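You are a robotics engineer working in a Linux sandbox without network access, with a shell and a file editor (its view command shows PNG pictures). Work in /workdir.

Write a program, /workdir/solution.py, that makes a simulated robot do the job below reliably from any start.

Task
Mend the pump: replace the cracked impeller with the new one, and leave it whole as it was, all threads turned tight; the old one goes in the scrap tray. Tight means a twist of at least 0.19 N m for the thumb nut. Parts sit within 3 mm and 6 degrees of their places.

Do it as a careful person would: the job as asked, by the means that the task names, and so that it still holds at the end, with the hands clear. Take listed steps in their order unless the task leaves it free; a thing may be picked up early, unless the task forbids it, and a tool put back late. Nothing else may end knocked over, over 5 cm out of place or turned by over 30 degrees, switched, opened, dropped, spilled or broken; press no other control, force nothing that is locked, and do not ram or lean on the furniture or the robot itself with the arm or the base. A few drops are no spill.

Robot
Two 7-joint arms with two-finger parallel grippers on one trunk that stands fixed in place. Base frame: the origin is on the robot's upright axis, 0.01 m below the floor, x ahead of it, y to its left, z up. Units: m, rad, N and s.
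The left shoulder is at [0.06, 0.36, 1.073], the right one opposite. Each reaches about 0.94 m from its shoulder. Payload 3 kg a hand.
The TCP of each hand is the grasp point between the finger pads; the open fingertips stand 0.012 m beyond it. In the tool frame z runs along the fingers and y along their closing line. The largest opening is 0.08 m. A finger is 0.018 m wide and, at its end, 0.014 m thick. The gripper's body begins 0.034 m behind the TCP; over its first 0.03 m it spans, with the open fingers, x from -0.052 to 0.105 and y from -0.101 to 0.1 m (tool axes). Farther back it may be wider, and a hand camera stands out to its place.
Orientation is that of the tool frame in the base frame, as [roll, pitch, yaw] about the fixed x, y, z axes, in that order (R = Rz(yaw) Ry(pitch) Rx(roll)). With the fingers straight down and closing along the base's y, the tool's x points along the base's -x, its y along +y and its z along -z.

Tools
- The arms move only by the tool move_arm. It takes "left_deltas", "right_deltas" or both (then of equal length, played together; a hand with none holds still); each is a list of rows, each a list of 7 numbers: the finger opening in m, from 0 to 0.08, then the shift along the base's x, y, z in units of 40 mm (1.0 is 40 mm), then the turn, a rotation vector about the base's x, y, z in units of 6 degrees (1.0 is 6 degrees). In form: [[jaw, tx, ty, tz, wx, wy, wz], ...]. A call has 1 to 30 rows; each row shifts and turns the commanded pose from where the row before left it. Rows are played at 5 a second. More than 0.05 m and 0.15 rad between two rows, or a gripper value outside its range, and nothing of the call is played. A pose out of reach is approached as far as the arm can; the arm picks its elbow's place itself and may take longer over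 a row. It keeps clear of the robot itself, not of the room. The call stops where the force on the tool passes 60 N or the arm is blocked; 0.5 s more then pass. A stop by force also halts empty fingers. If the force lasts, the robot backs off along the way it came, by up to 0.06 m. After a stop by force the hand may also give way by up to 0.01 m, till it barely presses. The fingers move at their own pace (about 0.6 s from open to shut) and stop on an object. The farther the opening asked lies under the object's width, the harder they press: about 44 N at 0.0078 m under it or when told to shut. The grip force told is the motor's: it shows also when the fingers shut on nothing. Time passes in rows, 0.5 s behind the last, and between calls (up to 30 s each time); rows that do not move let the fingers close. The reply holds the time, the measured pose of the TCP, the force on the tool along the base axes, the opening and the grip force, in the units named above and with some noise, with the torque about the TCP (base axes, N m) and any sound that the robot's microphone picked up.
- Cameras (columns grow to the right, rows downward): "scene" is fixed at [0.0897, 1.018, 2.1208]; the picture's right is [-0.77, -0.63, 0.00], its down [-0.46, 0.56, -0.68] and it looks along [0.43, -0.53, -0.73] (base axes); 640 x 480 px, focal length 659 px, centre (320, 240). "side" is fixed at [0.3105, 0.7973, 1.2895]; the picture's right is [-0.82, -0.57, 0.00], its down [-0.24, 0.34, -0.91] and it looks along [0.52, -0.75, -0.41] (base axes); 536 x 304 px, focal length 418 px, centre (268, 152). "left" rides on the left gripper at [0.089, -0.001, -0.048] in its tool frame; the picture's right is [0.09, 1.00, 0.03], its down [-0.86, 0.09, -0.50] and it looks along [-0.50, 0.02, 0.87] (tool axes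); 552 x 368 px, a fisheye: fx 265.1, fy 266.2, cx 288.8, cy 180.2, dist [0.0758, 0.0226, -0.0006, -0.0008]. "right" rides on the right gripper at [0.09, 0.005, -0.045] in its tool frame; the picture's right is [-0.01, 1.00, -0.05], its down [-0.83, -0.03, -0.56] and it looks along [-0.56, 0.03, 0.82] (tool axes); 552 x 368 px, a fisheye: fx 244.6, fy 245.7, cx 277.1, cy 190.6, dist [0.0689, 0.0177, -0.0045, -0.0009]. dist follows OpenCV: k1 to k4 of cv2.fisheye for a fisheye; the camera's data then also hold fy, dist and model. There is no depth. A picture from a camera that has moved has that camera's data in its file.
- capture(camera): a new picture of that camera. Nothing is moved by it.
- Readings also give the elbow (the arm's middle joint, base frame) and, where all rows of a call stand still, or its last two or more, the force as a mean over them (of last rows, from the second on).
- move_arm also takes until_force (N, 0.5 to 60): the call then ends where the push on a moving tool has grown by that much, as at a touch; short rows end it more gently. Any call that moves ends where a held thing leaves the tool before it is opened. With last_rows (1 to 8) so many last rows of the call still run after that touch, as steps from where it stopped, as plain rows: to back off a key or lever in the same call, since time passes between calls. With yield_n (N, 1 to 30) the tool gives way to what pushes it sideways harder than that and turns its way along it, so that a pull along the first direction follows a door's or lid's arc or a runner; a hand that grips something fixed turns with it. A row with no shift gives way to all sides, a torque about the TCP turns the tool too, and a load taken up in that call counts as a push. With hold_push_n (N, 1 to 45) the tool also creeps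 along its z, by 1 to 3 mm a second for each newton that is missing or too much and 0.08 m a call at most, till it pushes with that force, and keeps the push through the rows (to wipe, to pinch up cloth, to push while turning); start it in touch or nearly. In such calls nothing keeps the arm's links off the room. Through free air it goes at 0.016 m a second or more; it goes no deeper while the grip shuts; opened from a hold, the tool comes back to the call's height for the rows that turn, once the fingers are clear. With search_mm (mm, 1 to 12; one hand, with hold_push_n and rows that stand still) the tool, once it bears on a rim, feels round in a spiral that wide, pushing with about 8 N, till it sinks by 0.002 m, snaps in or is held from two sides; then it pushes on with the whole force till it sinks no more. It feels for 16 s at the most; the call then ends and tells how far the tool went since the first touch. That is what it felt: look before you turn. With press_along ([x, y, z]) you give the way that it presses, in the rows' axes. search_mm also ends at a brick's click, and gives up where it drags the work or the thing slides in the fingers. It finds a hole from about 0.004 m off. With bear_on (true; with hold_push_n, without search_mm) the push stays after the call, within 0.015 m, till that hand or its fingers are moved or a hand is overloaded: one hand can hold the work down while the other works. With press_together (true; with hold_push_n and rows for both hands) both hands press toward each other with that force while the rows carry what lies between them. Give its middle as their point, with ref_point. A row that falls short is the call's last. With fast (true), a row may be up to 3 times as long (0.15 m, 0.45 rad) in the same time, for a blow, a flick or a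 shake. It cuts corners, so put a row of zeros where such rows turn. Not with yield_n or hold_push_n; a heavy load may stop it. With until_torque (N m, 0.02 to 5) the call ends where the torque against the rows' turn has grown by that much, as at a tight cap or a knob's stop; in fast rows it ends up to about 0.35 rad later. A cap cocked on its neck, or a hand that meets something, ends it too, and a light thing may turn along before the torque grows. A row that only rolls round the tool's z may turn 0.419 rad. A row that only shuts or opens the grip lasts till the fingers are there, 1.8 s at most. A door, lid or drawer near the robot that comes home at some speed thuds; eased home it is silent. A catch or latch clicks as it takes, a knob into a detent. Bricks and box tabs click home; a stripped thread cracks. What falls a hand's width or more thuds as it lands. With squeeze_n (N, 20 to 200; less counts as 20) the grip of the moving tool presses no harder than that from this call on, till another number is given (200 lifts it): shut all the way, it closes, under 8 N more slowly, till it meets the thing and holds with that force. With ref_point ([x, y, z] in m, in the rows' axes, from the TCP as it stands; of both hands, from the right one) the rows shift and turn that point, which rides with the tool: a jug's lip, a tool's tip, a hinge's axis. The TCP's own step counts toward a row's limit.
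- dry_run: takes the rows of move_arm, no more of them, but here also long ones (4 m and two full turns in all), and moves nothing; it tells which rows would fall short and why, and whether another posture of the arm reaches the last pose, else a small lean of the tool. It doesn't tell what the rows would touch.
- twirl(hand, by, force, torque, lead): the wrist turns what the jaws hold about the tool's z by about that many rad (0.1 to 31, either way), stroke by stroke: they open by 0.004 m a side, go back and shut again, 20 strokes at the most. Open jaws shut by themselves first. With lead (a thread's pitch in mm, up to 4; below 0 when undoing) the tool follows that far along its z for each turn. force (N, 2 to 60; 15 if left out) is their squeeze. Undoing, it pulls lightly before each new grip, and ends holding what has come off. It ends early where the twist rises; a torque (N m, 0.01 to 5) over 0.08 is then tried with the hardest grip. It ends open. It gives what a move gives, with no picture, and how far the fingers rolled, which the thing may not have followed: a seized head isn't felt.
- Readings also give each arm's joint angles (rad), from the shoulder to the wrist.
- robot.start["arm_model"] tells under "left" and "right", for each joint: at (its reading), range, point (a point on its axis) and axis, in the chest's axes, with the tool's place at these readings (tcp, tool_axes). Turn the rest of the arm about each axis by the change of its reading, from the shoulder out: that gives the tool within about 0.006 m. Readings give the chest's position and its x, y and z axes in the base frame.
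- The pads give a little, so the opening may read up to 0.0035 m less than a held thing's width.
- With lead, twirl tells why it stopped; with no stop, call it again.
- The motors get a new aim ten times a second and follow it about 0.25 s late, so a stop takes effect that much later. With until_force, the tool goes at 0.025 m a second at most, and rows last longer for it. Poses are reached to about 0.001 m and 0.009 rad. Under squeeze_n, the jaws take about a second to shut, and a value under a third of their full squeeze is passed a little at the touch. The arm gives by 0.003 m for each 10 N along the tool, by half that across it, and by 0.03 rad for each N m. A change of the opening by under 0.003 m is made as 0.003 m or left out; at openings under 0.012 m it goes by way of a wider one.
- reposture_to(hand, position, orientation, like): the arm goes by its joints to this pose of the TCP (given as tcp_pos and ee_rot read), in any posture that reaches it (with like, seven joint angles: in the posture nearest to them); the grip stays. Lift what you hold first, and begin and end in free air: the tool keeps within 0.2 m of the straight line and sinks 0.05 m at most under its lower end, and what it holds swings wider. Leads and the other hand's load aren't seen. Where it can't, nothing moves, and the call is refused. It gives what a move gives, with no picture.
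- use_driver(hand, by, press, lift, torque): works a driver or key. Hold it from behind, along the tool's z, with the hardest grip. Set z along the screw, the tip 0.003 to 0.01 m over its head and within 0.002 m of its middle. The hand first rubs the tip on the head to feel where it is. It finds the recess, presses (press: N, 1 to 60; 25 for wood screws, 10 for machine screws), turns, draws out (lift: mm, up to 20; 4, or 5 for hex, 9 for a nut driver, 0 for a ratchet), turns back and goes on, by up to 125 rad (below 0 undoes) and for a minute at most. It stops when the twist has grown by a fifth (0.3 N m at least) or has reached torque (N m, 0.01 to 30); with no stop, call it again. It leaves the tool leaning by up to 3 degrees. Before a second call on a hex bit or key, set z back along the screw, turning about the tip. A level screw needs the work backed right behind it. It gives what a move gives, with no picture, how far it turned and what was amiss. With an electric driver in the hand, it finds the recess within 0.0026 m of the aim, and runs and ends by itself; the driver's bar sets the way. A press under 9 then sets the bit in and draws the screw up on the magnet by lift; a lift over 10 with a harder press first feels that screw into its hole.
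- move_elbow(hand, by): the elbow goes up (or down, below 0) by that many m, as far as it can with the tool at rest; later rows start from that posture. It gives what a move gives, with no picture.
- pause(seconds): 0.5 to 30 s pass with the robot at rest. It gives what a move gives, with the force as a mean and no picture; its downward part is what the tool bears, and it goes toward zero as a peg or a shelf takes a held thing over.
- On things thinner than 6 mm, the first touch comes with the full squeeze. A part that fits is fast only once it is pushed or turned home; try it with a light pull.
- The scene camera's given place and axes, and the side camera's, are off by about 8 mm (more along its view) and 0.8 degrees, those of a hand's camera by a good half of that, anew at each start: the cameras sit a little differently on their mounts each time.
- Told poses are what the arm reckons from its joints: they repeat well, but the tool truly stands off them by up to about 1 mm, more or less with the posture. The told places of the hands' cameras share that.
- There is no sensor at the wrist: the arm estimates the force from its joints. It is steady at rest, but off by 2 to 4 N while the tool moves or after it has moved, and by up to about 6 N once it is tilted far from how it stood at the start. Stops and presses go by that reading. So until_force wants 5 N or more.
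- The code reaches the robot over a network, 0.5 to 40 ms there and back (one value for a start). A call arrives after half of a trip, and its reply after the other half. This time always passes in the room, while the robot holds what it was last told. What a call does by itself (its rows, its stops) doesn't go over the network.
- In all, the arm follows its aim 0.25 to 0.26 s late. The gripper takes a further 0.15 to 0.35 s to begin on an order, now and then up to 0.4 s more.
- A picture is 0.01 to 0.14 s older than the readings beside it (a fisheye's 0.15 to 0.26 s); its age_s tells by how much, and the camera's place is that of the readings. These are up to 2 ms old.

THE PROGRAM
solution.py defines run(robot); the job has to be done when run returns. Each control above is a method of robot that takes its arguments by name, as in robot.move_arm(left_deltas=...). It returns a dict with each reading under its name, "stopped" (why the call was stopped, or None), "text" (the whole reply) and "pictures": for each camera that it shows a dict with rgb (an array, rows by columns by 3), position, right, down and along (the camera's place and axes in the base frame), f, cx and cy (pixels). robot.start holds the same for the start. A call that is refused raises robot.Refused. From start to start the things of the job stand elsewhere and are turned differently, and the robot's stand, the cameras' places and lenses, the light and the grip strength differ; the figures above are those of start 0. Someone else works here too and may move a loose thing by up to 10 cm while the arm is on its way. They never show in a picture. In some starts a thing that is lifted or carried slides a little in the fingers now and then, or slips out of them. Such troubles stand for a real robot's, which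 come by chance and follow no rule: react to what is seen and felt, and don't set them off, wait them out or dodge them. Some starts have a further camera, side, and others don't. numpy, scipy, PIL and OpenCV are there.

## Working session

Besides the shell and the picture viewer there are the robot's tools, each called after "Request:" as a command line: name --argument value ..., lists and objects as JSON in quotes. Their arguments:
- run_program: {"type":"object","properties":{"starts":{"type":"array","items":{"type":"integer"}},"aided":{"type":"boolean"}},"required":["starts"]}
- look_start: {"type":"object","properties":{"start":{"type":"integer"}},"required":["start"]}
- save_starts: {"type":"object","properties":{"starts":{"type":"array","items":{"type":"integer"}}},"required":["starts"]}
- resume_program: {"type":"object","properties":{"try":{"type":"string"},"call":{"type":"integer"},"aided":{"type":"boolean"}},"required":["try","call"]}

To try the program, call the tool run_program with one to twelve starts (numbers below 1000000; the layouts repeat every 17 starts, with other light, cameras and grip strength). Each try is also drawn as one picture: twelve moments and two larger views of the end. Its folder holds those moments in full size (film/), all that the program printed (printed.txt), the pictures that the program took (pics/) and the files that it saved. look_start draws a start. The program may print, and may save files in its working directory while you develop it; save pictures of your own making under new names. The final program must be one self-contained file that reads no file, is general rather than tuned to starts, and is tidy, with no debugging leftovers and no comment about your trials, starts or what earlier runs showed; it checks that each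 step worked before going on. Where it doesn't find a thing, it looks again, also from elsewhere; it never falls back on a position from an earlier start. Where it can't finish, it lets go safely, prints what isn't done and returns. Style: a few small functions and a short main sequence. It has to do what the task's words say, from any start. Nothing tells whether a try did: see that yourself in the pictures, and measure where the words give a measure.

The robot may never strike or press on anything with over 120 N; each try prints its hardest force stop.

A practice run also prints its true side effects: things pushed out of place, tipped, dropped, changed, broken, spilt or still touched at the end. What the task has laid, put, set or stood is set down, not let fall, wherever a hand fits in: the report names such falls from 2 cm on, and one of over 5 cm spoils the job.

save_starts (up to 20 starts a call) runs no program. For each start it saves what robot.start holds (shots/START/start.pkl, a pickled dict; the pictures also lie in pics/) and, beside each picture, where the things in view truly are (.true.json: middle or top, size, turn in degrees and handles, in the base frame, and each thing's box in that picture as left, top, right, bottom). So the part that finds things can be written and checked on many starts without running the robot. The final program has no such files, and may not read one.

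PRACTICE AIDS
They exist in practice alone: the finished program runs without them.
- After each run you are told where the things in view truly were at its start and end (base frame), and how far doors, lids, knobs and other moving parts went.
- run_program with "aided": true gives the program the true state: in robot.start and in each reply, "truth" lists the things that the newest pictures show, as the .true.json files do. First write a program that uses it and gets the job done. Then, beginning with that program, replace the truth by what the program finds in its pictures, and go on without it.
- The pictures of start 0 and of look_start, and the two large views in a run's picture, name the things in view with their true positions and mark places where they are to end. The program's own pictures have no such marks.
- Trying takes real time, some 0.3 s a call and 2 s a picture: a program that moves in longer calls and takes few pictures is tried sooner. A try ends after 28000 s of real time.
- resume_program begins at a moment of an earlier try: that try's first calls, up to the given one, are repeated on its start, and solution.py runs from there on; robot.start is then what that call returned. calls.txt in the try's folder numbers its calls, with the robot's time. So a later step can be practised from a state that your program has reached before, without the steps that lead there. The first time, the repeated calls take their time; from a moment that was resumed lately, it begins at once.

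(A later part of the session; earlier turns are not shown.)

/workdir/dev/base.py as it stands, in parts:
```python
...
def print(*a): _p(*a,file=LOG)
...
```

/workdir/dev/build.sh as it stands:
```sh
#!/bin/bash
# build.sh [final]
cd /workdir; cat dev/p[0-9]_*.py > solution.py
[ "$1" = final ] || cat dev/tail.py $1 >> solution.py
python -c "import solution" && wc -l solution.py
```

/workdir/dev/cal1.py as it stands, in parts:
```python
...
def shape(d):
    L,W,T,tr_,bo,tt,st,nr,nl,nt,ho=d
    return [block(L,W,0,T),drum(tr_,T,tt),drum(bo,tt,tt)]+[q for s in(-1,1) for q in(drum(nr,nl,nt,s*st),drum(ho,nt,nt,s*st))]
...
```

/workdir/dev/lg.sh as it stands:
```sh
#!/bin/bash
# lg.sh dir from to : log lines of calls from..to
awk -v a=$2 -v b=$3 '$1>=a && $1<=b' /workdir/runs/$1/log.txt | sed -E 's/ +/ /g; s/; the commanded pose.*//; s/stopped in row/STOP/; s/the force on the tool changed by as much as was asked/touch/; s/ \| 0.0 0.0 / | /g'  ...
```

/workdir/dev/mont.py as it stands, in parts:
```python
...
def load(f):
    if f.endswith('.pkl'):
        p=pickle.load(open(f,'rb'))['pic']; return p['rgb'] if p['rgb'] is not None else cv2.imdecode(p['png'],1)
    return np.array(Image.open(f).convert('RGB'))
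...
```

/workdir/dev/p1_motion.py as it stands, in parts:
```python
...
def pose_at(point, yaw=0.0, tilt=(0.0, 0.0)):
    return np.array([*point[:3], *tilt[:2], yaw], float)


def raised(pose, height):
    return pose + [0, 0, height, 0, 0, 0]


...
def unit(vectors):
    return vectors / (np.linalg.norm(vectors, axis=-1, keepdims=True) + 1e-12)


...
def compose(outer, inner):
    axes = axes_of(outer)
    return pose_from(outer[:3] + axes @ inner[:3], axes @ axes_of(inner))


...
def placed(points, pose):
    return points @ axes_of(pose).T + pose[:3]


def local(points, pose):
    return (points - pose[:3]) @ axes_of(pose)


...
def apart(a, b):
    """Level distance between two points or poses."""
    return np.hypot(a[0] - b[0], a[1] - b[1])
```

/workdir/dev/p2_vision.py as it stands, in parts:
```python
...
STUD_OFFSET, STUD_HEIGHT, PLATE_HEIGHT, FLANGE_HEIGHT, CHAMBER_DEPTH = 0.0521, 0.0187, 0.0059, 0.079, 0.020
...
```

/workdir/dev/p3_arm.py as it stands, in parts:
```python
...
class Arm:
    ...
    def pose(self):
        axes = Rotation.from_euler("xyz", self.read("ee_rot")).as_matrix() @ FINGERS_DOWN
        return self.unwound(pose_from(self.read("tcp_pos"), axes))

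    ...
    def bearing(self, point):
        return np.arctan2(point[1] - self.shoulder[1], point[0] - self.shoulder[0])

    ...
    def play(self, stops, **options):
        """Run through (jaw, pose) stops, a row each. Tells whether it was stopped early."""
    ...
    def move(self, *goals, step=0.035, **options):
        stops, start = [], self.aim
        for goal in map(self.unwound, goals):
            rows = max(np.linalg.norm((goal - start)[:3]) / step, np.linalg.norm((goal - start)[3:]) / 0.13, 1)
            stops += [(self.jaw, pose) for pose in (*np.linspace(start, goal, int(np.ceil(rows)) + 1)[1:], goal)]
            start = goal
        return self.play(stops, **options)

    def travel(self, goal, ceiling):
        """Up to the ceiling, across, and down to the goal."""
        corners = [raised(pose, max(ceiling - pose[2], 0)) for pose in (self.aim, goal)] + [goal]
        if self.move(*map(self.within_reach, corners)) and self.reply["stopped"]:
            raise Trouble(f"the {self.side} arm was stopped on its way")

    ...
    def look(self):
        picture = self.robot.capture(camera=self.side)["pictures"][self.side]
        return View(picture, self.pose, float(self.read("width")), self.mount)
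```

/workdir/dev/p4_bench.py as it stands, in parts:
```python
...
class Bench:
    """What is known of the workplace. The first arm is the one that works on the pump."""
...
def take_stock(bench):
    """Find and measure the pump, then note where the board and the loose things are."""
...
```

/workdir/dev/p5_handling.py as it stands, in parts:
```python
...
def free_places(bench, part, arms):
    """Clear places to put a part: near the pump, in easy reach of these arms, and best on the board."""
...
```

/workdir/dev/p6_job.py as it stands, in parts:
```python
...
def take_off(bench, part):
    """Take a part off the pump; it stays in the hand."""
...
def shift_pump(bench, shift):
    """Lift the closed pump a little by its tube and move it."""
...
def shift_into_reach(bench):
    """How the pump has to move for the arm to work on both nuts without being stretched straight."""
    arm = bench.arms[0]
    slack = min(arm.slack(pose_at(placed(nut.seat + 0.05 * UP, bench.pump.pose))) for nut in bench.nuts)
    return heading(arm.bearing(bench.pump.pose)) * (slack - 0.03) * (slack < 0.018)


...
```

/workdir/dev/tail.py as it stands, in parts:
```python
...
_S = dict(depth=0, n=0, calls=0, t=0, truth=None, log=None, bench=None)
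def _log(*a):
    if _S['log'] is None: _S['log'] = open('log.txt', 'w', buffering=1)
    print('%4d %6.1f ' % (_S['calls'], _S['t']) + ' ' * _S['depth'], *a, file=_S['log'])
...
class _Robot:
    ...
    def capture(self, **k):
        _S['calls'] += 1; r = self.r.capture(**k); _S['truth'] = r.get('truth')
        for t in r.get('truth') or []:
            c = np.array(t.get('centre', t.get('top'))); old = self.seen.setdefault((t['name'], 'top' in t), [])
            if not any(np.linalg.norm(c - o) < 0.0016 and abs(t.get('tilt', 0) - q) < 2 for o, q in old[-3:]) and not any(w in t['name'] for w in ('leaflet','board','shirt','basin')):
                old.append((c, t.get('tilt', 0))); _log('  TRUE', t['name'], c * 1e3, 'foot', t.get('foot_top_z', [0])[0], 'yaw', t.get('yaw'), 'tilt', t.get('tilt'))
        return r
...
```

```bash
cd /workdir && dev/lg.sh 012_start3 205 240 170 | grep -v "look_at_pump\|recognised"; echo ....; grep -n "left the tool" runs/01[12]*/log.txt | cut -c1-60
```

```text
 205 477.9 . l 21 [638.4 1.5 981.7] F [ 0. -0.3 1.2] Tz -0.11 w 32.1 0.0 
 206 477.9 TRUE cracked impeller [ 830. -105. 836.] foot 0.817 yaw -68.0 tilt 0
 206 477.9 fit (v39) [639.1 0.8 810.8 | -1.0 -16.6 -4.6] d [-0.3 0.0 0.3] L 0.78
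 206 477.9 fetch new impeller (left)
 206 477.9 way new impeller (left) -> (left 0)
 206 477.9 way new impeller (left) -> (left 0)
 206 477.9 pick_up new impeller left 0
 206 477.9 locate left new impeller
 207 480.3 . l 6 [638.5 1.7 981.7] F [ 0.2 -0.4 1.2] Tz -0.12 w 79.5 0.1 
 208 480.3 fit (v40) [639.2 0.4 810.8 | -1.0 -16.5 -4.9] d [0.1 -0.4 0.0] L 0.81
 209 484.3 . l 15 [628.6 1.6 879.7] F [-0.3 0.1 0.3] Tz -0.13 w 36.3 0.0 
 210 484.3 fit (v40 v41) [638.6 1.0 812.8 | -0.8 -16.3 -5.2] d [-0.6 0.6 2.0] L 0.66
 210 484.3 fit (v40 v41) [604.6 -49.8 810.5 | 0.3 -0.2 -4.9] d [1.4 -0.2 0.6] L 0.04
 210 484.3 fit (v40 v41) [604.1 -49.6 808.3 | -14.6 -2.3 -3.6] d [0.9 0.0 -1.6] L 0.05
 210 484.3 fit (v40 v41) [603.8 -49.5 809.8 | -6.2 -12.6 -4.7] d [0.6 0.1 -0.2] L 0.05
 210 484.3 fit (v40 v41) [603.8 -48.8 808.9 | 6.3 -11.8 -4.7] d [0.6 0.8 -1.1] L 0.06
 210 484.3 fit (v40 v41) [604.6 -50.7 809.5 | 13.4 -1.0 -5.7] d [1.5 -1.1 -0.5] L 0.04
 210 484.3 fit (v40 v41) [603.6 -49.2 810.7 | 6.1 12.5 -4.4] d [0.4 0.4 0.7] L 0.05
 210 484.3 fit (v40 v41) [604.9 -50.7 808.6 | -7.7 11.1 -4.4] d [1.7 -1.1 -1.3] L 0.02
 210 484.3 close_on left new impeller [628.6 1.5 846.9 | -0.8 -16.3 24.8]
 211 485.6 . l 2 [628.1 2.4 880.1] F [-1.1 -0.5 0.5] Tz -0.06 w 36.3 0.1 
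 212 486.5 . l 2 [628.5 1.6 880.1] F [-1. 0.1 1. ] Tz -0.04 w 36.3 0.0 
 213 490.6 . l 18 until_f=6 [628.2 1.2 847.0] F [0.1 0.4 2.1] Tz 0.02 w 36.3 0.1 
 213 490.6 lower left 0.8469 0 -> 5.679e-05
 214 491.5 . l 2 [627.6 2.4 847.3] F [-0.3 0.7 2.2] Tz -0.01 w 36.3 0.1 
 215 492.4 . l 2 [628.2 1.4 846.3] F [-0.3 0.6 1.9] Tz -0.06 w 36.3 0.0 
 216 493.3 . l 2 [629.1 2.0 847.3] F [-0.1 -0.1 1.5] Tz -0.08 w 36.3 0.1 
 217 494.2 . l 2 [628.2 1.1 847.3] F [-0.3 -0.3 1. ] Tz 0.03 w 36.3 0.1 
 218 495.1 . l 2 [629.0 1.2 846.7] F [-0.1 -0.7 1. ] Tz 0.14 w 36.3 0.1 
 219 496.4 . l 1 squeeze=200 [629.0 1.2 846.6] F [ 0. -0.6 1. ] Tz 0.1 w 17.1 44.2 
 220 497.8 . l 4 [628.8 1.0 858.0] F [ 1.7 -0.5 0.7] Tz -0.1 w 17.1 44.1 
 220 497.8 check_hold left
 221 497.8 TRUE new impeller [634. 1. 841.] foot 0.812 yaw -56.0 tilt 16
 221 497.8 fit (v42) [638.0 -0.3 824.0 | -0.4 -16.1 -4.4] d [-0.4 -1.1 -0.2] L 0.51
 222 501.7 . l 17 [777.7 106.3 981.8] F [0.5 0.1 0.5] Tz -0.04 w 17.1 43.8 
 223 501.7 TRUE new impeller [777. 107. 959.] foot 0.938 yaw -121.0 tilt 4
 223 501.7 fit (v43) [769.6 112.9 896.1 | -129.5] d [-0.6 0.8 0.0] L 0.81
 223 501.7 check_hold left
 224 501.7 fit (v44) [776.9 107.3 946.6 | 0.7 -0.4 -69.3] d [0.0 0.5 0.0] L 0.05
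 224 501.7 !! TROUBLE the new impeller sits badly in the fingers
 224 501.7 free_hands 
 224 501.7 free_places new impeller (left) -> ([775.9 361.1 812.5 | -92.4] [595.9 21.1 802.5 | -92.4] [735.9 371.1 812.5 | -92.4] [685.9 -8.9 812.5 | -92.4])
 224 501.7 set_down left ([775.9 361.1 812.5 | -92.4] [595.9 21.1 802.5 | -92.4] [735.9 371.1 812.5 | -92.4] [685.9 -8.9 812.5 | -92.4])
 225 506.8 . l 22 [775.0 363.0 886.9] F [ 0.7 -1.2 -0.5] Tz -0.15 w 17.1 43.9 
 225 506.8 check_hold left
 226 506.8 TRUE new impeller [775. 361. 864.] foot 0.843 yaw -9.0 tilt 4
 226 506.8 fit (v45) [774.9 361.9 851.7 | -0.0 0.3 41.9] d [-0.3 0.1 0.0] L 0.08
 226 506.8 !! TROUBLE the new impeller sits badly in the fingers
 226 506.8 free_places new impeller (left) -> ([775.9 361.1 812.5 | -92.4] [595.9 21.1 802.5 | -92.4] [735.9 371.1 812.5 | -92.4] [685.9 -8.9 812.5 | -92.4])
 226 506.8 set_down left ([595.9 21.1 802.5 | -92.4] [735.9 371.1 812.5 | -92.4] [685.9 -8.9 812.5 | -92.4])
 227 511.4 . l 20 [596.1 23.2 877.3] F [-0.2 -2. -0.3] Tz 0.06 w 17.1 43.7 
 227 511.4 check_hold left
 228 511.4 TRUE new impeller [595. 22. 854.] foot 0.833 yaw -69.0 tilt 4
 228 511.4 fit (v46) [593.3 21.9 841.9 | 0.0 0.2 -17.5] d [-1.9 -0.5 -0.2] L 0.15
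 228 511.4 !! TROUBLE the new impeller sits badly in the fingers
 228 511.4 free_places new impeller (left) -> ([775.9 361.1 812.5 | -92.4] [595.9 21.1 802.5 | -92.4] [735.9 371.1 812.5 | -92.4] [685.9 -8.9 812.5 | -92.4])
 228 511.4 set_down left ([735.9 371.1 812.5 | -92.4] [685.9 -8.9 812.5 | -92.4])
 229 516.1 . l 20 [734.5 372.9 887.7] F [-0.1 -1.6 0. ] Tz -0.1 w 16.8 44.2 
 229 516.1 check_hold left
 230 516.1 TRUE new impeller [735. 372. 859.] foot 0.839 yaw 6.0 tilt 2
 230 516.1 fit (v47) [735.4 371.7 852.5 | -0.0 0.2 57.2] d [0.3 -0.2 0.0] L 0.08
 230 516.1 !! TROUBLE the new impeller sits badly in the fingers
 231 518.7 . l 10 [734.3 372.9 971.8] F [-1.5 -0.3 2. ] Tz -0.18 w 16.8 43.7 
 232 519.8 . r 1 squeeze=200 [419.0 -479.8 1162.9] F [-0.5 0.5 -0.1] Tz 0.06 w 40.2 0.1 
 233 520.7 . r 2 [419.0 -479.8 1162.9] F [-0.5 0.5 -0.1] Tz 0.06 w 40.2 0.0 
 233 520.7 mount new impeller [-0.0 -0.0 -21.2]
 233 520.7 put_on new impeller [-0.0 -0.0 -21.2]
 233 520.7 locate left new impeller
 234 525.4 . l 21 [638.3 2.1 981.0] F [ 1.3 -0.6 0.7] Tz 0.03 w 16.8 43.7 
 235 525.4 TRUE new impeller [637. 2. 953.] foot 0.932 yaw -113.0 tilt 2
 235 525.4 fit (v48) [639.1 -0.7 813.1 | -0.8 -16.5 -5.2] d [0.5 -1.7 0.3] L 0.03
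 235 525.4 fit (v48) [693.1 -29.5 811.3 | 0.8 -0.8 -5.4] d [0.5 -0.5 1.4] L 0.16
 235 525.4 fit (v48) [694.4 -30.5 809.8 | -17.0 1.9 -6.3] d [1.8 -1.5 -0.1] L 0.22
 235 525.4 fit (v48) [694.9 -30.7 810.1 | -7.8 -12.6 -5.8] d [2.3 -1.7 0.1] L 0.12
 235 525.4 fit (v48) [693.7 -29.7 809.8 | 6.9 -13.2 -4.7] d [1.0 -0.7 -0.2] L 0.22
 235 525.4 fit (v48) [692.3 -28.3 810.6 | 13.2 0.2 -4.8] d [-0.3 0.7 0.6] L 0.20
 235 525.4 fit (v48) [691.4 -30.3 810.3 | 7.2 13.7 -4.9] d [-1.2 -1.3 0.4] L 0.25
 235 525.4 fit (v48) [691.9 -29.8 810.1 | -8.4 12.2 -4.3] d [-0.7 -0.7 0.1] L 0.23
 236 525.4 sightings new impeller v49 (([690.6 -50.3 804.3 | -1.6 -3.6 -0.0] 0.289))
 237 528.0 . l 8 [689.8 -49.5 981.6] F [ 1.7 0.9 -0.1] Tz -0.12 w 16.8 44.3 
 238 528.0 TRUE new impeller [689. -49. 953.] foot 0.933 yaw -114.0 tilt 2
 238 528.0 fit (v50) [691.2 -51.9 804.7 | -0.7 -3.6 0.0] d [0.6 -1.6 0.4] L 0.00
 238 528.0 fit (v50) [743.3 -82.5 810.6 | -0.0 1.4 0.1] d [0.7 -0.2 0.6] L 0.17
 238 528.0 fit (v50) [743.5 -83.2 810.4 | -13.5 0.2 -0.2] d [0.8 -0.9 0.4] L 0.14
 238 528.0 fit (v50) [742.8 -85.0 809.8 | -7.5 -11.6 -0.3] d [0.1 -2.7 -0.1] L 0.14
 238 528.0 fit (v50) [745.9 -81.8 810.0 | 7.1 -11.4 0.3] d [3.2 0.5 0.0] L 0.26
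 238 528.0 fit (v50) [742.6 -81.1 808.9 | 12.5 0.4 0.3] d [-0.0 1.2 -1.0] L 0.18
 238 528.0 fit (v50) [743.0 -82.3 810.7 | 7.2 12.9 -0.1] d [0.3 -0.0 0.7] L 0.24
 238 528.0 fit (v50) [743.6 -81.6 810.6 | -8.4 11.8 1.3] d [0.9 0.7 0.6] L 0.22
 239 531.9 . l 16 [599.5 240.8 1162.9] F [ 0.4 -0.5 -0.2] Tz -0.12 w 16.8 44.1 
 240 531.9 TRUE new impeller [ 598. 241. 1134.] foot 1.114 yaw -81.0 tilt 2
 240 531.9 sightings new impeller v51 
....
runs/011_start8/log.txt:110:  71  199.5      . r 27 [715.5 -
runs/012_start2/log.txt:235: 136  351.4      . l 10 [584.9 2
runs/012_start2/log.txt:360: 200  456.7      . l 20 [752.2 8
runs/012_start2/log.txt:414: 228  503.5      . l 16 [625.2 -
runs/012_start3/log.txt:460: 247  545.6       . l 13 [571.5 
```

```bash
cd /workdir && cp -r dev dev_v1 && cat > dev/expA.py <<'EOF'

def _drop(bench, robot, arm, part, offset, rng):
    """carry the load outward and open the fingers where its centre is offset beyond the flange's edge"""
    place = free_places(bench, part, [arm])[0]
    at = compose(arm.aim, arm.hold)
    z = bench.pump.pose[2] + STUD_HEIGHT * bench.scale[2] + 0.009
    arm.move(raised(arm.aim, z - at[2]), step=0.01)
    d = unit((place - at)[:3] * [1, 1, 0])
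    half = bench.pump.shape[0].plan[2]
    s = next(s for s in np.arange(0, 0.3, 0.001) if np.max(abs(local(at[:3] + s * d, bench.pump.pose)[:2]) - half) > offset)
    n = max(int(np.ceil(s / 0.02)), 1)
    rows = [(0, arm.aim + pose_at(d * s * k / n)) for k in range(1, n)] + [(0.08, arm.aim + pose_at(d * s)), (0.08, arm.aim + pose_at(d * (s + .008)))]
    arm.play(rows)
    arm.load = None; part.seat = None
    arm.play([(0.08, arm.aim)] * 5)
    arm.travel(pose_at([*arm.aim[:2], bench.ceiling + 0.1], arm.bearing(arm.aim)), bench.ceiling)
    v0 = arm.look()
    name = {'nut': 'thumb nut', 'cover': 'pump cover'}.get(part.name, part.name)
    ts = [t for t in _S['truth'] if t['name'] == name and not any(p is not part and p.name == part.name and apart(t['centre'], p.pose if p.seat is None else placed(p.seat, bench.pump.pose)) < 0.006 for p in bench.pump_parts)]
    if not ts:
        _log('DROP', part.name, 'offset %.0f' % (offset * 1e3), 'NOT SEEN v%d' % v0.n); part.pose = pose_at([0, 0, 0]); return None
    t = ts[0]; c = np.array(t['centre']); part.pose = pose_at([*c[:2], t['foot_top_z'][0]])
    rel = local(c, bench.pump.pose)
    for k in (-0.7, 0.7):
        arm.travel(pose_at([*c[:2], bench.ceiling + 0.02], arm.bearing(c) + k), bench.ceiling + 0.02); arm.look()
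    _log('DROP', part.name, 'offset %.0f' % (offset * 1e3), 'v%d' % v0.n, 'landed off edge %.0f' % (1e3 * np.max(abs(rel[:2]) - half)), 'foot %.0f top %.0f' % tuple(1e3 * (np.array(t['foot_top_z']) - bench.board[2])), 'tilt', t.get('tilt'), c)
    return t

def _run(robot):
    rng = np.random.default_rng(int(robot.start['pictures']['scene']['rgb'].sum()) % 100000)
    bench = Bench(robot)
    take_stock(bench)
    shift_pump(bench, shift_into_reach(bench))
    arm = bench.arms[0]
    for part in (*bench.nuts, bench.cover, bench.old):
        take_off(bench, part)
        r = {'nut': (-0.006, 0.03), 'cover': (-0.035, 0.05)}.get(part.name, (-0.03, 0.04))
        t = _drop(bench, robot, arm, part, rng.uniform(*r), rng)
        if part is bench.cover and t and t['foot_top_z'][1] > bench.pump.pose[2] + 0.01: break
    robot.capture(camera='scene')
EOF
dev/build.sh dev/expA.py; grep "TRUE new imp" runs/012_start3/log.txt | tail -2; grep "TRUE cracked" runs/012_start2/log.txt | tail -2; python -c "
import pickle,json
d=pickle.load(open('runs/012_start3/v040.pkl','rb'))
for t in d['truth']: print(t)
"
```

```text
1213 solution.py
 246  543.0       TRUE new impeller [ 458.  161. 1134.] foot 1.114 yaw -81.0 tilt 3
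 253  556.2       TRUE new impeller [544.  43. 822.] foot 0.779 yaw -13.0 tilt 125
 225  497.1      TRUE cracked impeller [ 609.  240. 1149.] foot 1.119 yaw 5.0 tilt 33
 234  513.9      TRUE cracked impeller [676. -21. 795.] foot 0.763 yaw 144.0 tilt 124
{'name': 'drain pump', 'centre': [0.774, 0.109, 0.865], 'size': [0.163, 0.134, 0.103], 'yaw': -130.0, 'tilt': 0, 'foot_top_z': [0.813, 0.917]}
{'name': 'new impeller', 'centre': [0.634, 0.001, 0.83], 'size': [0.057, 0.057, 0.038], 'yaw': -56.0, 'tilt': 16, 'foot_top_z': [0.801, 0.86]}
{'name': 'pump cover', 'centre': [0.567, 0.251, 0.824], 'size': [0.139, 0.086, 0.04], 'yaw': -107.0, 'tilt': 0, 'foot_top_z': [0.804, 0.844]}
{'name': 'thumb nut', 'centre': [0.727, 0.281, 0.822], 'size': [0.026, 0.026, 0.017], 'yaw': 1.0, 'tilt': 0, 'foot_top_z': [0.813, 0.83]}
{'name': 'thumb nut', 'centre': [0.586, 0.111, 0.812], 'size': [0.026, 0.026, 0.017], 'yaw': 26.0, 'tilt': 0, 'foot_top_z': [0.804, 0.821]}
{'name': 'cracked impeller', 'centre': [0.83, -0.105, 0.836], 'size': [0.057, 0.057, 0.038], 'yaw': -68.0, 'tilt': 0, 'foot_top_z': [0.817, 0.855]}
{'name': 'scrap tray', 'top': [0.822, -0.082, 0.817], 'size': [0.121, 0.087], 'yaw': -69.0}
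{'name': 'scrap tray', 'centre': [0.822, -0.082, 0.826], 'size': [0.127, 0.093, 0.025], 'yaw': -69.0, 'tilt': 0, 'foot_top_z': [0.813, 0.839]}
{'name': 'blue work board', 'centre': [0.785, 0.138, 0.809], 'size': [0.606, 0.269, 0.009], 'yaw': -93.0, 'tilt': 0, 'foot_top_z': [0.804, 0.813]}
```

Request:
run_program --starts '[0,1,4,5,6,7,9,11,12,13,14,15]' --aided true

```text
start 0: the program ran to its end; ended at 415 s after 184 calls; force stops 0; side effects: none; picture: runs/013_start0/film.png
truly, at the start (base frame, m): drain pump middle [0.82, 0.305, 0.81], turned -104.0 degrees; new impeller middle [0.767, 0.035, 0.779], turned -75.0 degrees; pump cover middle [0.815, 0.306, 0.859], turned -104.0 degrees; thumb nut middle [0.828, 0.357, 0.854], turned -104.0 degrees; thumb nut middle [0.802, 0.256, 0.854], turned -104.0 degrees; scrap tray top [0.869, -0.025, 0.765], turned 166.0 degrees
truly, at the end (base frame, m): drain pump middle [0.821, 0.305, 0.81], turned -104.0 degrees; new impeller middle [0.767, 0.035, 0.779], turned -75.0 degrees; pump cover middle [0.723, 0.329, 0.791], turned -88.0 degrees; thumb nut middle [0.741, 0.368, 0.769], turned -107.0 degrees; thumb nut middle [0.759, 0.146, 0.769], turned 63.0 degrees; cracked impeller middle [0.683, 0.257, 0.783], turned -100.0 degrees; scrap tray top [0.869, -0.025, 0.765], turned 166.0 degrees; blue work board middle [0.8, 0.18, 0.756], turned -85.0 degrees; scrap tray middle [0.869, -0.025, 0.773], turned 166.0 degrees; drain pump leaflet middle [1.086, 0.19, 0.884], turned -88.0 degrees

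start 1: the program ran to its end; ended at 405 s after 171 calls; force stops 0; side effects: dp worn was dropped, not set down; picture: runs/013_start1/film.png
truly, at the start (base frame, m): drain pump middle [0.704, 0.273, 0.847], turned -51.0 degrees; new impeller middle [0.649, 0.066, 0.816], turned 11.0 degrees; pump cover middle [0.7, 0.269, 0.896], turned -51.0 degrees; thumb nut middle [0.667, 0.31, 0.891], turned -51.0 degrees; thumb nut middle [0.732, 0.228, 0.891], turned -51.0 degrees; scrap tray top [0.748, 0.051, 0.802], turned -86.0 degrees; scrap tray middle [0.748, 0.051, 0.811], turned -86.0 degrees; blue work board middle [0.676, 0.241, 0.794], turned -80.0 degrees
truly, at the end (base frame, m): drain pump middle [0.704, 0.272, 0.847], turned -51.0 degrees; new impeller middle [0.65, 0.066, 0.816], turned 11.0 degrees; pump cover middle [0.573, 0.222, 0.817], turned -52.0 degrees; thumb nut middle [0.62, 0.367, 0.806], turned 101.0 degrees; thumb nut middle [0.64, 0.163, 0.806], turned -68.0 degrees; cracked impeller middle [0.638, 0.415, 0.815], turned 96.0 degrees; scrap tray top [0.748, 0.051, 0.802], turned -86.0 degrees; blue work board middle [0.676, 0.241, 0.794], turned -80.0 degrees; drain pump leaflet middle [0.927, 0.389, 0.922], turned -81.0 degrees; orange t-shirt middle [0.684, 0.736, 0.824], its own corners (two of the hem, then the upper outer ends) [[0.705, 0.66, 0.794], [0.682, 0.729, 0.794], [0.769, 0.805, 0.794], [0.62, 0.666, 0.794]], the middle of its top edge [0.688, 0.823, 0.798], 21% lying open; wash basin middle [0.693, 0.735, 0.817], turned 12.0 degrees; scrap tray middle [0.748, 0.051, 0.811], turned -86.0 degrees

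start 4: the program ran to its end; ended at 430 s after 182 calls; force stops 0; side effects: dp worn was dropped, not set down; picture: runs/013_start4/film.png
truly, at the start (base frame, m): drain pump middle [0.793, 0.087, 0.828], turned -70.0 degrees; new impeller middle [0.745, -0.125, 0.796], turned 33.0 degrees; pump cover middle [0.788, 0.085, 0.878], turned -70.0 degrees; thumb nut middle [0.77, 0.133, 0.873], turned -70.0 degrees; thumb nut middle [0.805, 0.038, 0.873], turned -70.0 degrees; scrap tray top [0.841, -0.166, 0.782], turned -92.0 degrees; scrap tray middle [0.841, -0.166, 0.79], turned -92.0 degrees
truly, at the end (base frame, m): drain pump middle [0.747, 0.118, 0.828], turned -65.0 degrees; new impeller middle [0.745, -0.125, 0.796], turned 33.0 degrees; pump cover middle [0.652, 0.085, 0.799], turned -75.0 degrees; thumb nut middle [0.746, 0.216, 0.786], turned -53.0 degrees; thumb nut middle [1.0, 0.371, 0.779], turned 73.0 degrees; cracked impeller middle [0.839, 0.25, 0.795], turned -3.0 degrees; scrap tray top [0.841, -0.166, 0.782], turned -92.0 degrees; blue work board middle [0.812, 0.032, 0.773], turned -94.0 degrees; drain pump leaflet middle [1.093, 0.116, 0.901], turned -95.0 degrees; orange t-shirt middle [0.949, 0.506, 0.804], its own corners (two of the hem, then the upper outer ends) [[0.949, 0.426, 0.774], [0.945, 0.499, 0.774], [1.05, 0.55, 0.773], [0.869, 0.455, 0.773]], the middle of its top edge [0.976, 0.588, 0.777], 20% lying open; wash basin middle [0.958, 0.502, 0.798], turned -3.0 degrees; scrap tray middle [0.841, -0.166, 0.79], turned -92.0 degrees

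start 5: the program ran to its end; ended at 337 s after 126 calls; force stops 0; side effects: none; picture: runs/013_start5/film.png
truly, at the start (base frame, m): drain pump middle [0.765, 0.057, 0.853], turned -113.0 degrees; new impeller middle [0.608, -0.065, 0.822], turned 151.0 degrees; pump cover middle [0.76, 0.059, 0.902], turned -113.0 degrees; thumb nut middle [0.78, 0.107, 0.896], turned -113.0 degrees; thumb nut middle [0.739, 0.012, 0.896], turned -113.0 degrees; scrap tray top [0.759, -0.205, 0.809], turned 56.0 degrees; scrap tray middle [0.759, -0.205, 0.818], turned 56.0 degrees; blue work board middle [0.747, -0.023, 0.8], turned -100.0 degrees
truly, at the end (base frame, m): 
CRASH Trouble("the pump can't be found")

start 6: the program ran to its end; ended at 383 s after 130 calls; force stops 0; side effects: dp cover is still touched; dp nut1 is still touched; picture: runs/013_start6/film.png
truly, at the start (base frame, m): drain pump middle [0.778, 0.219, 0.802], turned -114.0 degrees; new impeller middle [0.773, 0.007, 0.77], turned -2.0 degrees; pump cover middle [0.772, 0.221, 0.851], turned -114.0 degrees; thumb nut middle [0.795, 0.271, 0.846], turned -114.0 degrees; thumb nut middle [0.75, 0.171, 0.846], turned -114.0 degrees; scrap tray top [0.884, 0.029, 0.756], turned 85.0 degrees
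truly, at the end (base frame, m): drain pump middle [0.771, 0.204, 0.802], turned -106.0 degrees; new impeller middle [0.775, 0.007, 0.77], turned -2.0 degrees; pump cover middle [0.764, 0.207, 0.851], turned -106.0 degrees; thumb nut middle [0.789, 0.33, 0.76], turned -116.0 degrees; thumb nut middle [0.75, 0.153, 0.85], turned 88.0 degrees; cracked impeller middle [0.765, 0.205, 0.829], turned -107.0 degrees; scrap tray top [0.885, 0.029, 0.756], turned 85.0 degrees; blue work board middle [0.803, 0.204, 0.747], turned -86.0 degrees; scrap tray middle [0.885, 0.029, 0.765], turned 85.0 degrees; drain pump leaflet middle [1.078, 0.233, 0.875], turned -84.0 degrees
CRASH Trouble('the fingers lost the nut')

start 7: the program ran to its end; ended at 381 s after 166 calls; force stops 0; side effects: dp nut0 was dropped, not set down; picture: runs/013_start7/film.png
truly, at the start (base frame, m): drain pump middle [0.794, 0.323, 0.802], turned -101.0 degrees; new impeller middle [0.653, 0.006, 0.76], turned -162.0 degrees; pump cover middle [0.788, 0.324, 0.853], turned -101.0 degrees; thumb nut middle [0.799, 0.38, 0.848], turned -101.0 degrees; thumb nut middle [0.778, 0.269, 0.848], turned -101.0 degrees; scrap tray top [0.831, 0.13, 0.756], turned 15.0 degrees
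truly, at the end (base frame, m): drain pump middle [0.794, 0.323, 0.802], turned -101.0 degrees; new impeller middle [0.653, 0.006, 0.76], turned -162.0 degrees; pump cover middle [0.638, 0.304, 0.768], turned -77.0 degrees; thumb nut middle [0.686, 0.372, 0.76], turned 1.0 degrees; thumb nut middle [0.709, 0.289, 0.766], turned 147.0 degrees; cracked impeller middle [0.765, 0.303, 0.852], turned -101.0 degrees; scrap tray top [0.831, 0.13, 0.756], turned 15.0 degrees; blue work board middle [0.813, 0.171, 0.746], turned -86.0 degrees; scrap tray middle [0.831, 0.13, 0.765], turned 15.0 degrees; drain pump leaflet middle [1.121, 0.23, 0.874], turned -82.0 degrees; orange t-shirt middle [0.919, 0.645, 0.777], its own corners (two of the hem, then the upper outer ends) [[0.926, 0.566, 0.747], [0.916, 0.638, 0.747], [1.016, 0.697, 0.747], [0.844, 0.588, 0.747]], the middle of its top edge [0.94, 0.73, 0.751], 21% lying open; wash basin middle [0.928, 0.643, 0.772], turned 2.0 degrees

start 9: the program ran to its end; ended at 380 s after 163 calls; force stops 0; side effects: dp nut0 on the floor; picture: runs/013_start9/film.png
truly, at the start (base frame, m): drain pump middle [0.768, -0.013, 0.851], turned -73.0 degrees; new impeller middle [0.656, -0.246, 0.818], turned -167.0 degrees; pump cover middle [0.763, -0.014, 0.902], turned -73.0 degrees; thumb nut middle [0.748, 0.036, 0.897], turned -73.0 degrees; thumb nut middle [0.778, -0.064, 0.897], turned -73.0 degrees; scrap tray top [0.807, -0.249, 0.803], turned -102.0 degrees; scrap tray middle [0.807, -0.249, 0.811], turned -102.0 degrees
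truly, at the end (base frame, m):

start 11: the program ran to its end; ended at 308 s after 112 calls; force stops 0; side effects: the hand isn't clear of dp nut1; dp nut0 was dropped, not set down; picture: runs/013_start11/film.png
truly, at the start (base frame, m): drain pump middle [0.735, 0.276, 0.78], turned -98.0 degrees; new impeller middle [0.736, 0.052, 0.749], turned -40.0 degrees; pump cover middle [0.73, 0.277, 0.829], turned -98.0 degrees; thumb nut middle [0.737, 0.327, 0.824], turned -98.0 degrees; thumb nut middle [0.723, 0.227, 0.824], turned -98.0 degrees; scrap tray top [0.87, -0.043, 0.735], turned -141.0 degrees; scrap tray middle [0.87, -0.043, 0.744], turned -141.0 degrees; blue work board middle [0.792, 0.157, 0.726], turned -84.0 degrees
truly, at the end (base frame, m): drain pump middle [0.689, 0.157, 0.78], turned -50.0 degrees; new impeller middle [0.731, 0.044, 0.749], turned -50.0 degrees; pump cover middle [0.686, 0.153, 0.829], turned -51.0 degrees; thumb nut middle [0.769, 0.071, 0.739], turned 80.0 degrees; thumb nut middle [0.717, 0.114, 0.829], turned 41.0 degrees; cracked impeller middle [0.686, 0.153, 0.808], turned -49.0 degrees; scrap tray top [0.87, -0.044, 0.735], turned -141.0 degrees; blue work board middle [0.792, 0.157, 0.726], turned -84.0 degrees; scrap tray middle [0.87, -0.044, 0.744], turned -141.0 degrees; drain pump leaflet middle [1.076, 0.136, 0.854], turned -83.0 degrees
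CRASH Trouble('the nut slipped out')

start 12: the program ran to its end; ended at 418 s after 180 calls; force stops 0; side effects: dp worn was dropped, not set down; picture: runs/013_start12/film.png
truly, at the start (base frame, m): drain pump middle [0.668, 0.273, 0.862], turned -59.0 degrees; new impeller middle [0.586, 0.038, 0.825], turned 133.0 degrees; pump cover middle [0.662, 0.27, 0.913], turned -59.0 degrees; thumb nut middle [0.633, 0.319, 0.908], turned -59.0 degrees; thumb nut middle [0.692, 0.222, 0.908], turned -59.0 degrees; scrap tray top [0.809, 0.085, 0.815], turned -95.0 degrees; scrap tray middle [0.809, 0.085, 0.824], turned -95.0 degrees; blue work board middle [0.701, 0.246, 0.806], turned -76.0 degrees
truly, at the end (base frame, m): drain pump middle [0.615, 0.336, 0.862], turned -48.0 degrees; new impeller middle [0.586, 0.038, 0.825], turned 133.0 degrees; pump cover middle [0.483, 0.243, 0.821], turned -53.0 degrees; thumb nut middle [0.563, 0.424, 0.819], turned -73.0 degrees; thumb nut middle [0.536, 0.287, 0.815], turned -171.0 degrees; cracked impeller middle [0.777, 0.194, 0.829], turned -68.0 degrees; scrap tray top [0.809, 0.085, 0.815], turned -95.0 degrees; scrap tray middle [0.809, 0.085, 0.824], turned -95.0 degrees; blue work board middle [0.701, 0.247, 0.806], turned -76.0 degrees; drain pump leaflet middle [0.965, 0.347, 0.933], turned -78.0 degrees

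start 13: the program ran to its end; ended at 356 s after 136 calls; force stops 0; side effects: dp nut0 on the floor; dp nut1 is still touched; picture: runs/013_start13/film.png
truly, at the start (base frame, m): drain pump middle [0.809, 0.178, 0.785], turned -100.0 degrees; new impeller middle [0.678, -0.023, 0.753], turned 137.0 degrees; pump cover middle [0.803, 0.179, 0.835], turned -100.0 degrees; thumb nut middle [0.813, 0.233, 0.83], turned -100.0 degrees; thumb nut middle [0.794, 0.125, 0.83], turned -100.0 degrees; cracked impeller middle [0.803, 0.179, 0.813], turned -100.0 degrees; scrap tray top [0.838, -0.126, 0.739], turned -128.0 degrees
truly, at the end (base frame, m): drain pump middle [0.801, 0.298, 0.785], turned -75.0 degrees; new impeller middle [0.679, -0.023, 0.753], turned 137.0 degrees; pump cover middle [0.796, 0.296, 0.835], turned -74.0 degrees; thumb nut middle [0.793, 0.264, 0.83], turned -173.0 degrees; cracked impeller middle [0.795, 0.297, 0.813], turned -76.0 degrees; scrap tray top [0.839, -0.126, 0.739], turned -128.0 degrees; blue work board middle [0.818, 0.067, 0.73], turned -99.0 degrees; orange t-shirt middle [0.995, 0.533, 0.761], its own corners (two of the hem, then the upper outer ends) [[0.988, 0.454, 0.731], [0.99, 0.527, 0.731], [1.099, 0.568, 0.731], [0.911, 0.489, 0.731]], the middle of its top edge [1.029, 0.613, 0.735], 21% lying open; wash basin middle [1.003, 0.529, 0.756], turned -8.0 degrees; drain pump leaflet middle [1.098, -0.028, 0.858], turned -103.0 degrees; scrap tray middle [0.839, -0.126, 0.748], turned -128.0 degrees
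CRASH Trouble("the fingers don't get round the cover")

start 14: the program ran to its end; ended at 415 s after 188 calls; force stops 0; side effects: none; picture: runs/013_start14/film.png
truly, at the start (base frame, m): drain pump middle [0.811, 0.096, 0.856], turned -107.0 degrees; new impeller middle [0.76, -0.068, 0.825], turned 68.0 degrees; pump cover middle [0.806, 0.098, 0.905], turned -107.0 degrees; thumb nut middle [0.821, 0.149, 0.9], turned -107.0 degrees; thumb nut middle [0.79, 0.047, 0.9], turned -107.0 degrees; scrap tray top [0.817, -0.188, 0.811], turned -105.0 degrees; scrap tray middle [0.817, -0.188, 0.82], turned -105.0 degrees; blue work board middle [0.77, 0.0, 0.802], turned -98.0 degrees
truly, at the end (base frame, m): drain pump middle [0.794, 0.256, 0.856], turned -112.0 degrees; new impeller middle [0.76, -0.068, 0.825], turned 68.0 degrees; pump cover middle [0.691, 0.282, 0.829], turned -111.0 degrees; thumb nut middle [0.833, 0.334, 0.805], turned -39.0 degrees; thumb nut middle [0.591, 0.238, 0.805], turned -90.0 degrees; cracked impeller middle [0.784, 0.244, 0.899], turned -110.0 degrees; scrap tray top [0.817, -0.187, 0.811], turned -105.0 degrees; blue work board middle [0.77, 0.001, 0.802], turned -98.0 degrees; orange t-shirt middle [0.951, 0.455, 0.833], its own corners (two of the hem, then the upper outer ends) [[0.943, 0.376, 0.803], [0.946, 0.449, 0.802], [1.056, 0.489, 0.802], [0.866, 0.412, 0.802]], the middle of its top edge [0.986, 0.535, 0.806], 20% lying open; wash basin middle [0.96, 0.451, 0.828], turned -9.0 degrees; drain pump leaflet middle [1.058, -0.026, 0.93], turned -95.0 degrees

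start 15: the program ran to its end; ended at 318 s after 131 calls; force stops 0; side effects: dp nut1 is still touched; picture: runs/013_start15/film.png
truly, at the start (base frame, m): drain pump middle [0.796, 0.253, 0.833], turned -56.0 degrees; new impeller middle [0.686, 0.119, 0.802], turned -41.0 degrees; pump cover middle [0.791, 0.25, 0.883], turned -56.0 degrees; thumb nut middle [0.761, 0.294, 0.877], turned -56.0 degrees; thumb nut middle [0.821, 0.206, 0.877], turned -56.0 degrees; scrap tray top [0.872, 0.092, 0.788], turned 111.0 degrees; blue work board middle [0.758, 0.259, 0.778], turned -77.0 degrees
truly, at the end (base frame, m): drain pump middle [0.701, 0.35, 0.833], turned -32.0 degrees; new impeller middle [0.686, 0.119, 0.802], turned -41.0 degrees; pump cover middle [0.697, 0.345, 0.883], turned -31.0 degrees; thumb nut middle [0.628, 0.41, 0.791], turned 41.0 degrees; thumb nut middle [0.721, 0.322, 0.878], turned 130.0 degrees; cracked impeller middle [0.699, 0.345, 0.861], turned -32.0 degrees; scrap tray top [0.872, 0.092, 0.788], turned 111.0 degrees; blue work board middle [0.758, 0.259, 0.778], turned -77.0 degrees; scrap tray middle [0.872, 0.092, 0.797], turned 111.0 degrees; drain pump leaflet middle [1.038, 0.257, 0.906], turned -79.0 degrees; orange t-shirt middle [0.753, 0.779, 0.809], its own corners (two of the hem, then the upper outer ends) [[0.776, 0.703, 0.779], [0.751, 0.771, 0.779], [0.838, 0.849, 0.778], [0.691, 0.708, 0.778]], the middle of its top edge [0.756, 0.866, 0.782], 20% lying open
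CRASH Trouble("the fingers don't get round the cover")
```

```bash
cd /workdir && for s in 0 1 4 5 6 7 9 11 12 13 14 15; do echo "== $s"; grep -E "DROP|TROUBLE|left the tool|TRUE drain" runs/013_start$s/log.txt | sed -E 's/ +/ /g' | cut -c1-150; done
```

```text
== 0
 3 6.5 TRUE drain pump [820. 305. 810.] foot 0.761 yaw -104.0 tilt 0
 79 201.3 DROP nut offset 20 v15 landed off edge 46 foot -0 top 16 tilt 180 [0.741 0.368 0.769]
 131 346.3 DROP nut offset 9 v20 landed off edge 103 foot -0 top 16 tilt 180 [0.758 0.146 0.769]
 157 379.4 DROP cover offset -26 v25 landed off edge 54 foot -0 top 61 tilt 11 [0.723 0.329 0.791]
 183 414.8 DROP cracked impeller offset 38 v30 landed off edge 75 foot -2 top 47 tilt 11 [0.683 0.257 0.783]
== 1
 3 5.9 TRUE drain pump [704. 273. 847.] foot 0.798 yaw -51.0 tilt 0
 80 200.6 DROP nut offset 21 v15 landed off edge 60 foot -0 top 16 tilt 180 [0.619 0.367 0.806]
 125 340.6 DROP nut offset 22 v20 landed off edge 72 foot -0 top 16 tilt 180 [0.64 0.163 0.806]
 148 373.2 DROP cover offset 18 v25 landed off edge 88 foot -0 top 38 tilt 180 [0.573 0.222 0.817]
 170 404.6 DROP cracked impeller offset 24 v30 landed off edge 86 foot -24 top 58 tilt 125 [0.638 0.415 0.815]
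== 4
 3 5.7 TRUE drain pump [793. 87. 828.] foot 0.778 yaw -70.0 tilt 0
 42 86.1 TRUE drain pump [763. 97. 828.] foot 0.778 yaw -69.0 tilt 0
 89 223.6 DROP nut offset 28 v16 landed off edge 35 foot -0 top 16 tilt 0 [0.752 0.199 0.786]
 130 355.5 TRUE drain pump [747. 118. 828.] foot 0.778 yaw -65.0 tilt 0
 134 362.1 DROP nut offset -2 v21 landed off edge 53 foot -0 top 16 tilt 0 [0.746 0.216 0.786]
 163 402.2 DROP cover offset -28 v30 landed off edge 54 foot -10 top 51 tilt 13 [0.652 0.085 0.799]
 181 429.4 DROP cracked impeller offset -15 v35 landed off edge 104 foot -15 top 49 tilt 124 [0.839 0.25 0.795]
== 5
 3 5.7 TRUE drain pump [765. 57. 853.] foot 0.804 yaw -113.0 tilt 0
 69 184.7 DROP nut offset 16 v15 landed off edge 91 foot -1 top 15 tilt 180 [0.781 0.221 0.812]
 111 309.5 DROP nut offset -5 NOT SEEN v20
 126 336.8 !! TROUBLE the pump can't be found
== 6
 3 5.5 TRUE drain pump [778. 219. 802.] foot 0.752 yaw -114.0 tilt 0
 74 180.0 DROP nut offset 6 v15 landed off edge 33 foot 0 top 16 tilt 180 [0.787 0.329 0.76 ]
 130 383.2 . l 30 squeeze=200 [752.7 176.9 865.7] F [0.7 1.3 1.1] Tz -0.38 w 0.0 50.6 stopped in row 30 (left hand): the held thing left the tool; the
 130 383.2 !! TROUBLE the fingers lost the nut
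== 7
 3 4.7 TRUE drain pump [794. 323. 802.] foot 0.751 yaw -101.0 tilt 0
 75 189.1 DROP nut offset 8 v16 landed off edge 66 foot -1 top 16 tilt 0 [0.685 0.372 0.76 ]
 120 319.1 DROP nut offset 14 v21 landed off edge 27 foot -3 top 31 tilt 142 [0.709 0.29 0.766]
 146 352.9 DROP cover offset -23 v26 landed off edge 100 foot -10 top 41 tilt 7 [0.638 0.304 0.768]
 165 380.6 DROP cracked impeller offset -20 v31 landed off edge -25 foot 82 top 119 tilt 0 [0.765 0.303 0.852]
== 9
 3 6.0 TRUE drain pump [768. -13. 851.] foot 0.799 yaw -73.0 tilt 0
 41 89.1 TRUE drain pump [749. -22. 851.] foot 0.799 yaw -73.0 tilt 0
 78 198.7 DROP nut offset 24 NOT SEEN v16
 122 326.7 DROP nut offset 3 NOT SEEN v23
 144 356.2 DROP cover offset 28 NOT SEEN v30
 162 380.0 DROP cracked impeller offset -23 NOT SEEN v33
== 11
 3 5.9 TRUE drain pump [735. 276. 780.] foot 0.731 yaw -98.0 tilt 0
 68 179.5 TRUE drain pump [689. 157. 780.] foot 0.731 yaw -50.0 tilt 0
 72 186.3 DROP nut offset 19 v15 landed off edge 133 foot 0 top 16 tilt 0 [0.769 0.071 0.739]
 112 307.8 . l 3 [717.3 114.6 858.1] F [-0.7 -1.7 -2.4] Tz -0.21 w 0.0 32.6 stopped in row 3 (left hand): the held thing left the tool; the commanded 
 112 307.8 !! TROUBLE the nut slipped out
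== 12
 3 5.1 TRUE drain pump [668. 273. 862.] foot 0.811 yaw -59.0 tilt 0
 82 203.8 DROP nut offset 21 v18 landed off edge 27 foot 0 top 16 tilt 0 [0.617 0.36 0.819]
 126 340.3 TRUE drain pump [615. 336. 862.] foot 0.811 yaw -48.0 tilt 0
 130 346.6 DROP nut offset 8 v23 landed off edge 110 foot 0 top 16 tilt 0 [0.563 0.424 0.819]
 156 384.7 DROP cover offset -6 v32 landed off edge 109 foot -10 top 29 tilt 0 [0.483 0.243 0.821]
 179 417.4 DROP cracked impeller offset 4 v37 landed off edge 141 foot 0 top 37 tilt 0 [0.777 0.194 0.829]
== 13
 3 5.7 TRUE drain pump [809. 178. 785.] foot 0.735 yaw -100.0 tilt 0
 69 175.9 DROP nut offset 6 v15 landed off edge 1705 foot -737 top -721 tilt 0 [1.184 1.915 0.006]
 118 329.9 TRUE drain pump [801. 298. 785.] foot 0.735 yaw -75.0 tilt 0
 122 336.5 DROP nut offset 1 v20 landed off edge 10 foot 86 top 103 tilt 0 [0.793 0.264 0.83 ]
 136 356.3 !! TROUBLE the fingers don't get round the cover
== 14
 3 5.7 TRUE drain pump [811. 96. 856.] foot 0.807 yaw -107.0 tilt 0
 46 88.1 TRUE drain pump [791. 103. 856.] foot 0.807 yaw -107.0 tilt 0
 91 213.5 DROP nut offset 4 v16 landed off edge 26 foot 0 top 16 tilt 180 [0.8 0.199 0.815]
 132 338.8 TRUE drain pump [794. 256. 856.] foot 0.807 yaw -112.0 tilt 0
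 136 345.1 DROP nut offset 24 v21 landed off edge 164 foot -10 top 6 tilt 180 [0.833 0.334 0.805]
 165 384.4 DROP cover offset -20 v30 landed off edge 58 foot -3 top 47 tilt 8 [0.691 0.282 0.829]
 187 415.4 DROP cracked impeller offset -29 v35 landed off edge -41 foot 58 top 125 tilt 56 [0.784 0.244 0.899]
== 15
 3 5.5 TRUE drain pump [796. 253. 833.] foot 0.783 yaw -56.0 tilt 0
 70 172.2 DROP nut offset 29 v15 landed off edge 33 foot -0 top 17 tilt 0 [0.722 0.325 0.792]
 110 283.8 TRUE drain pump [701. 350. 833.] foot 0.783 yaw -32.0 tilt 0
 114 290.2 DROP nut offset 12 v20 landed off edge 156 foot -0 top 17 tilt 0 [0.628 0.41 0.791]
 131 318.5 !! TROUBLE the fingers don't get round the cover
```

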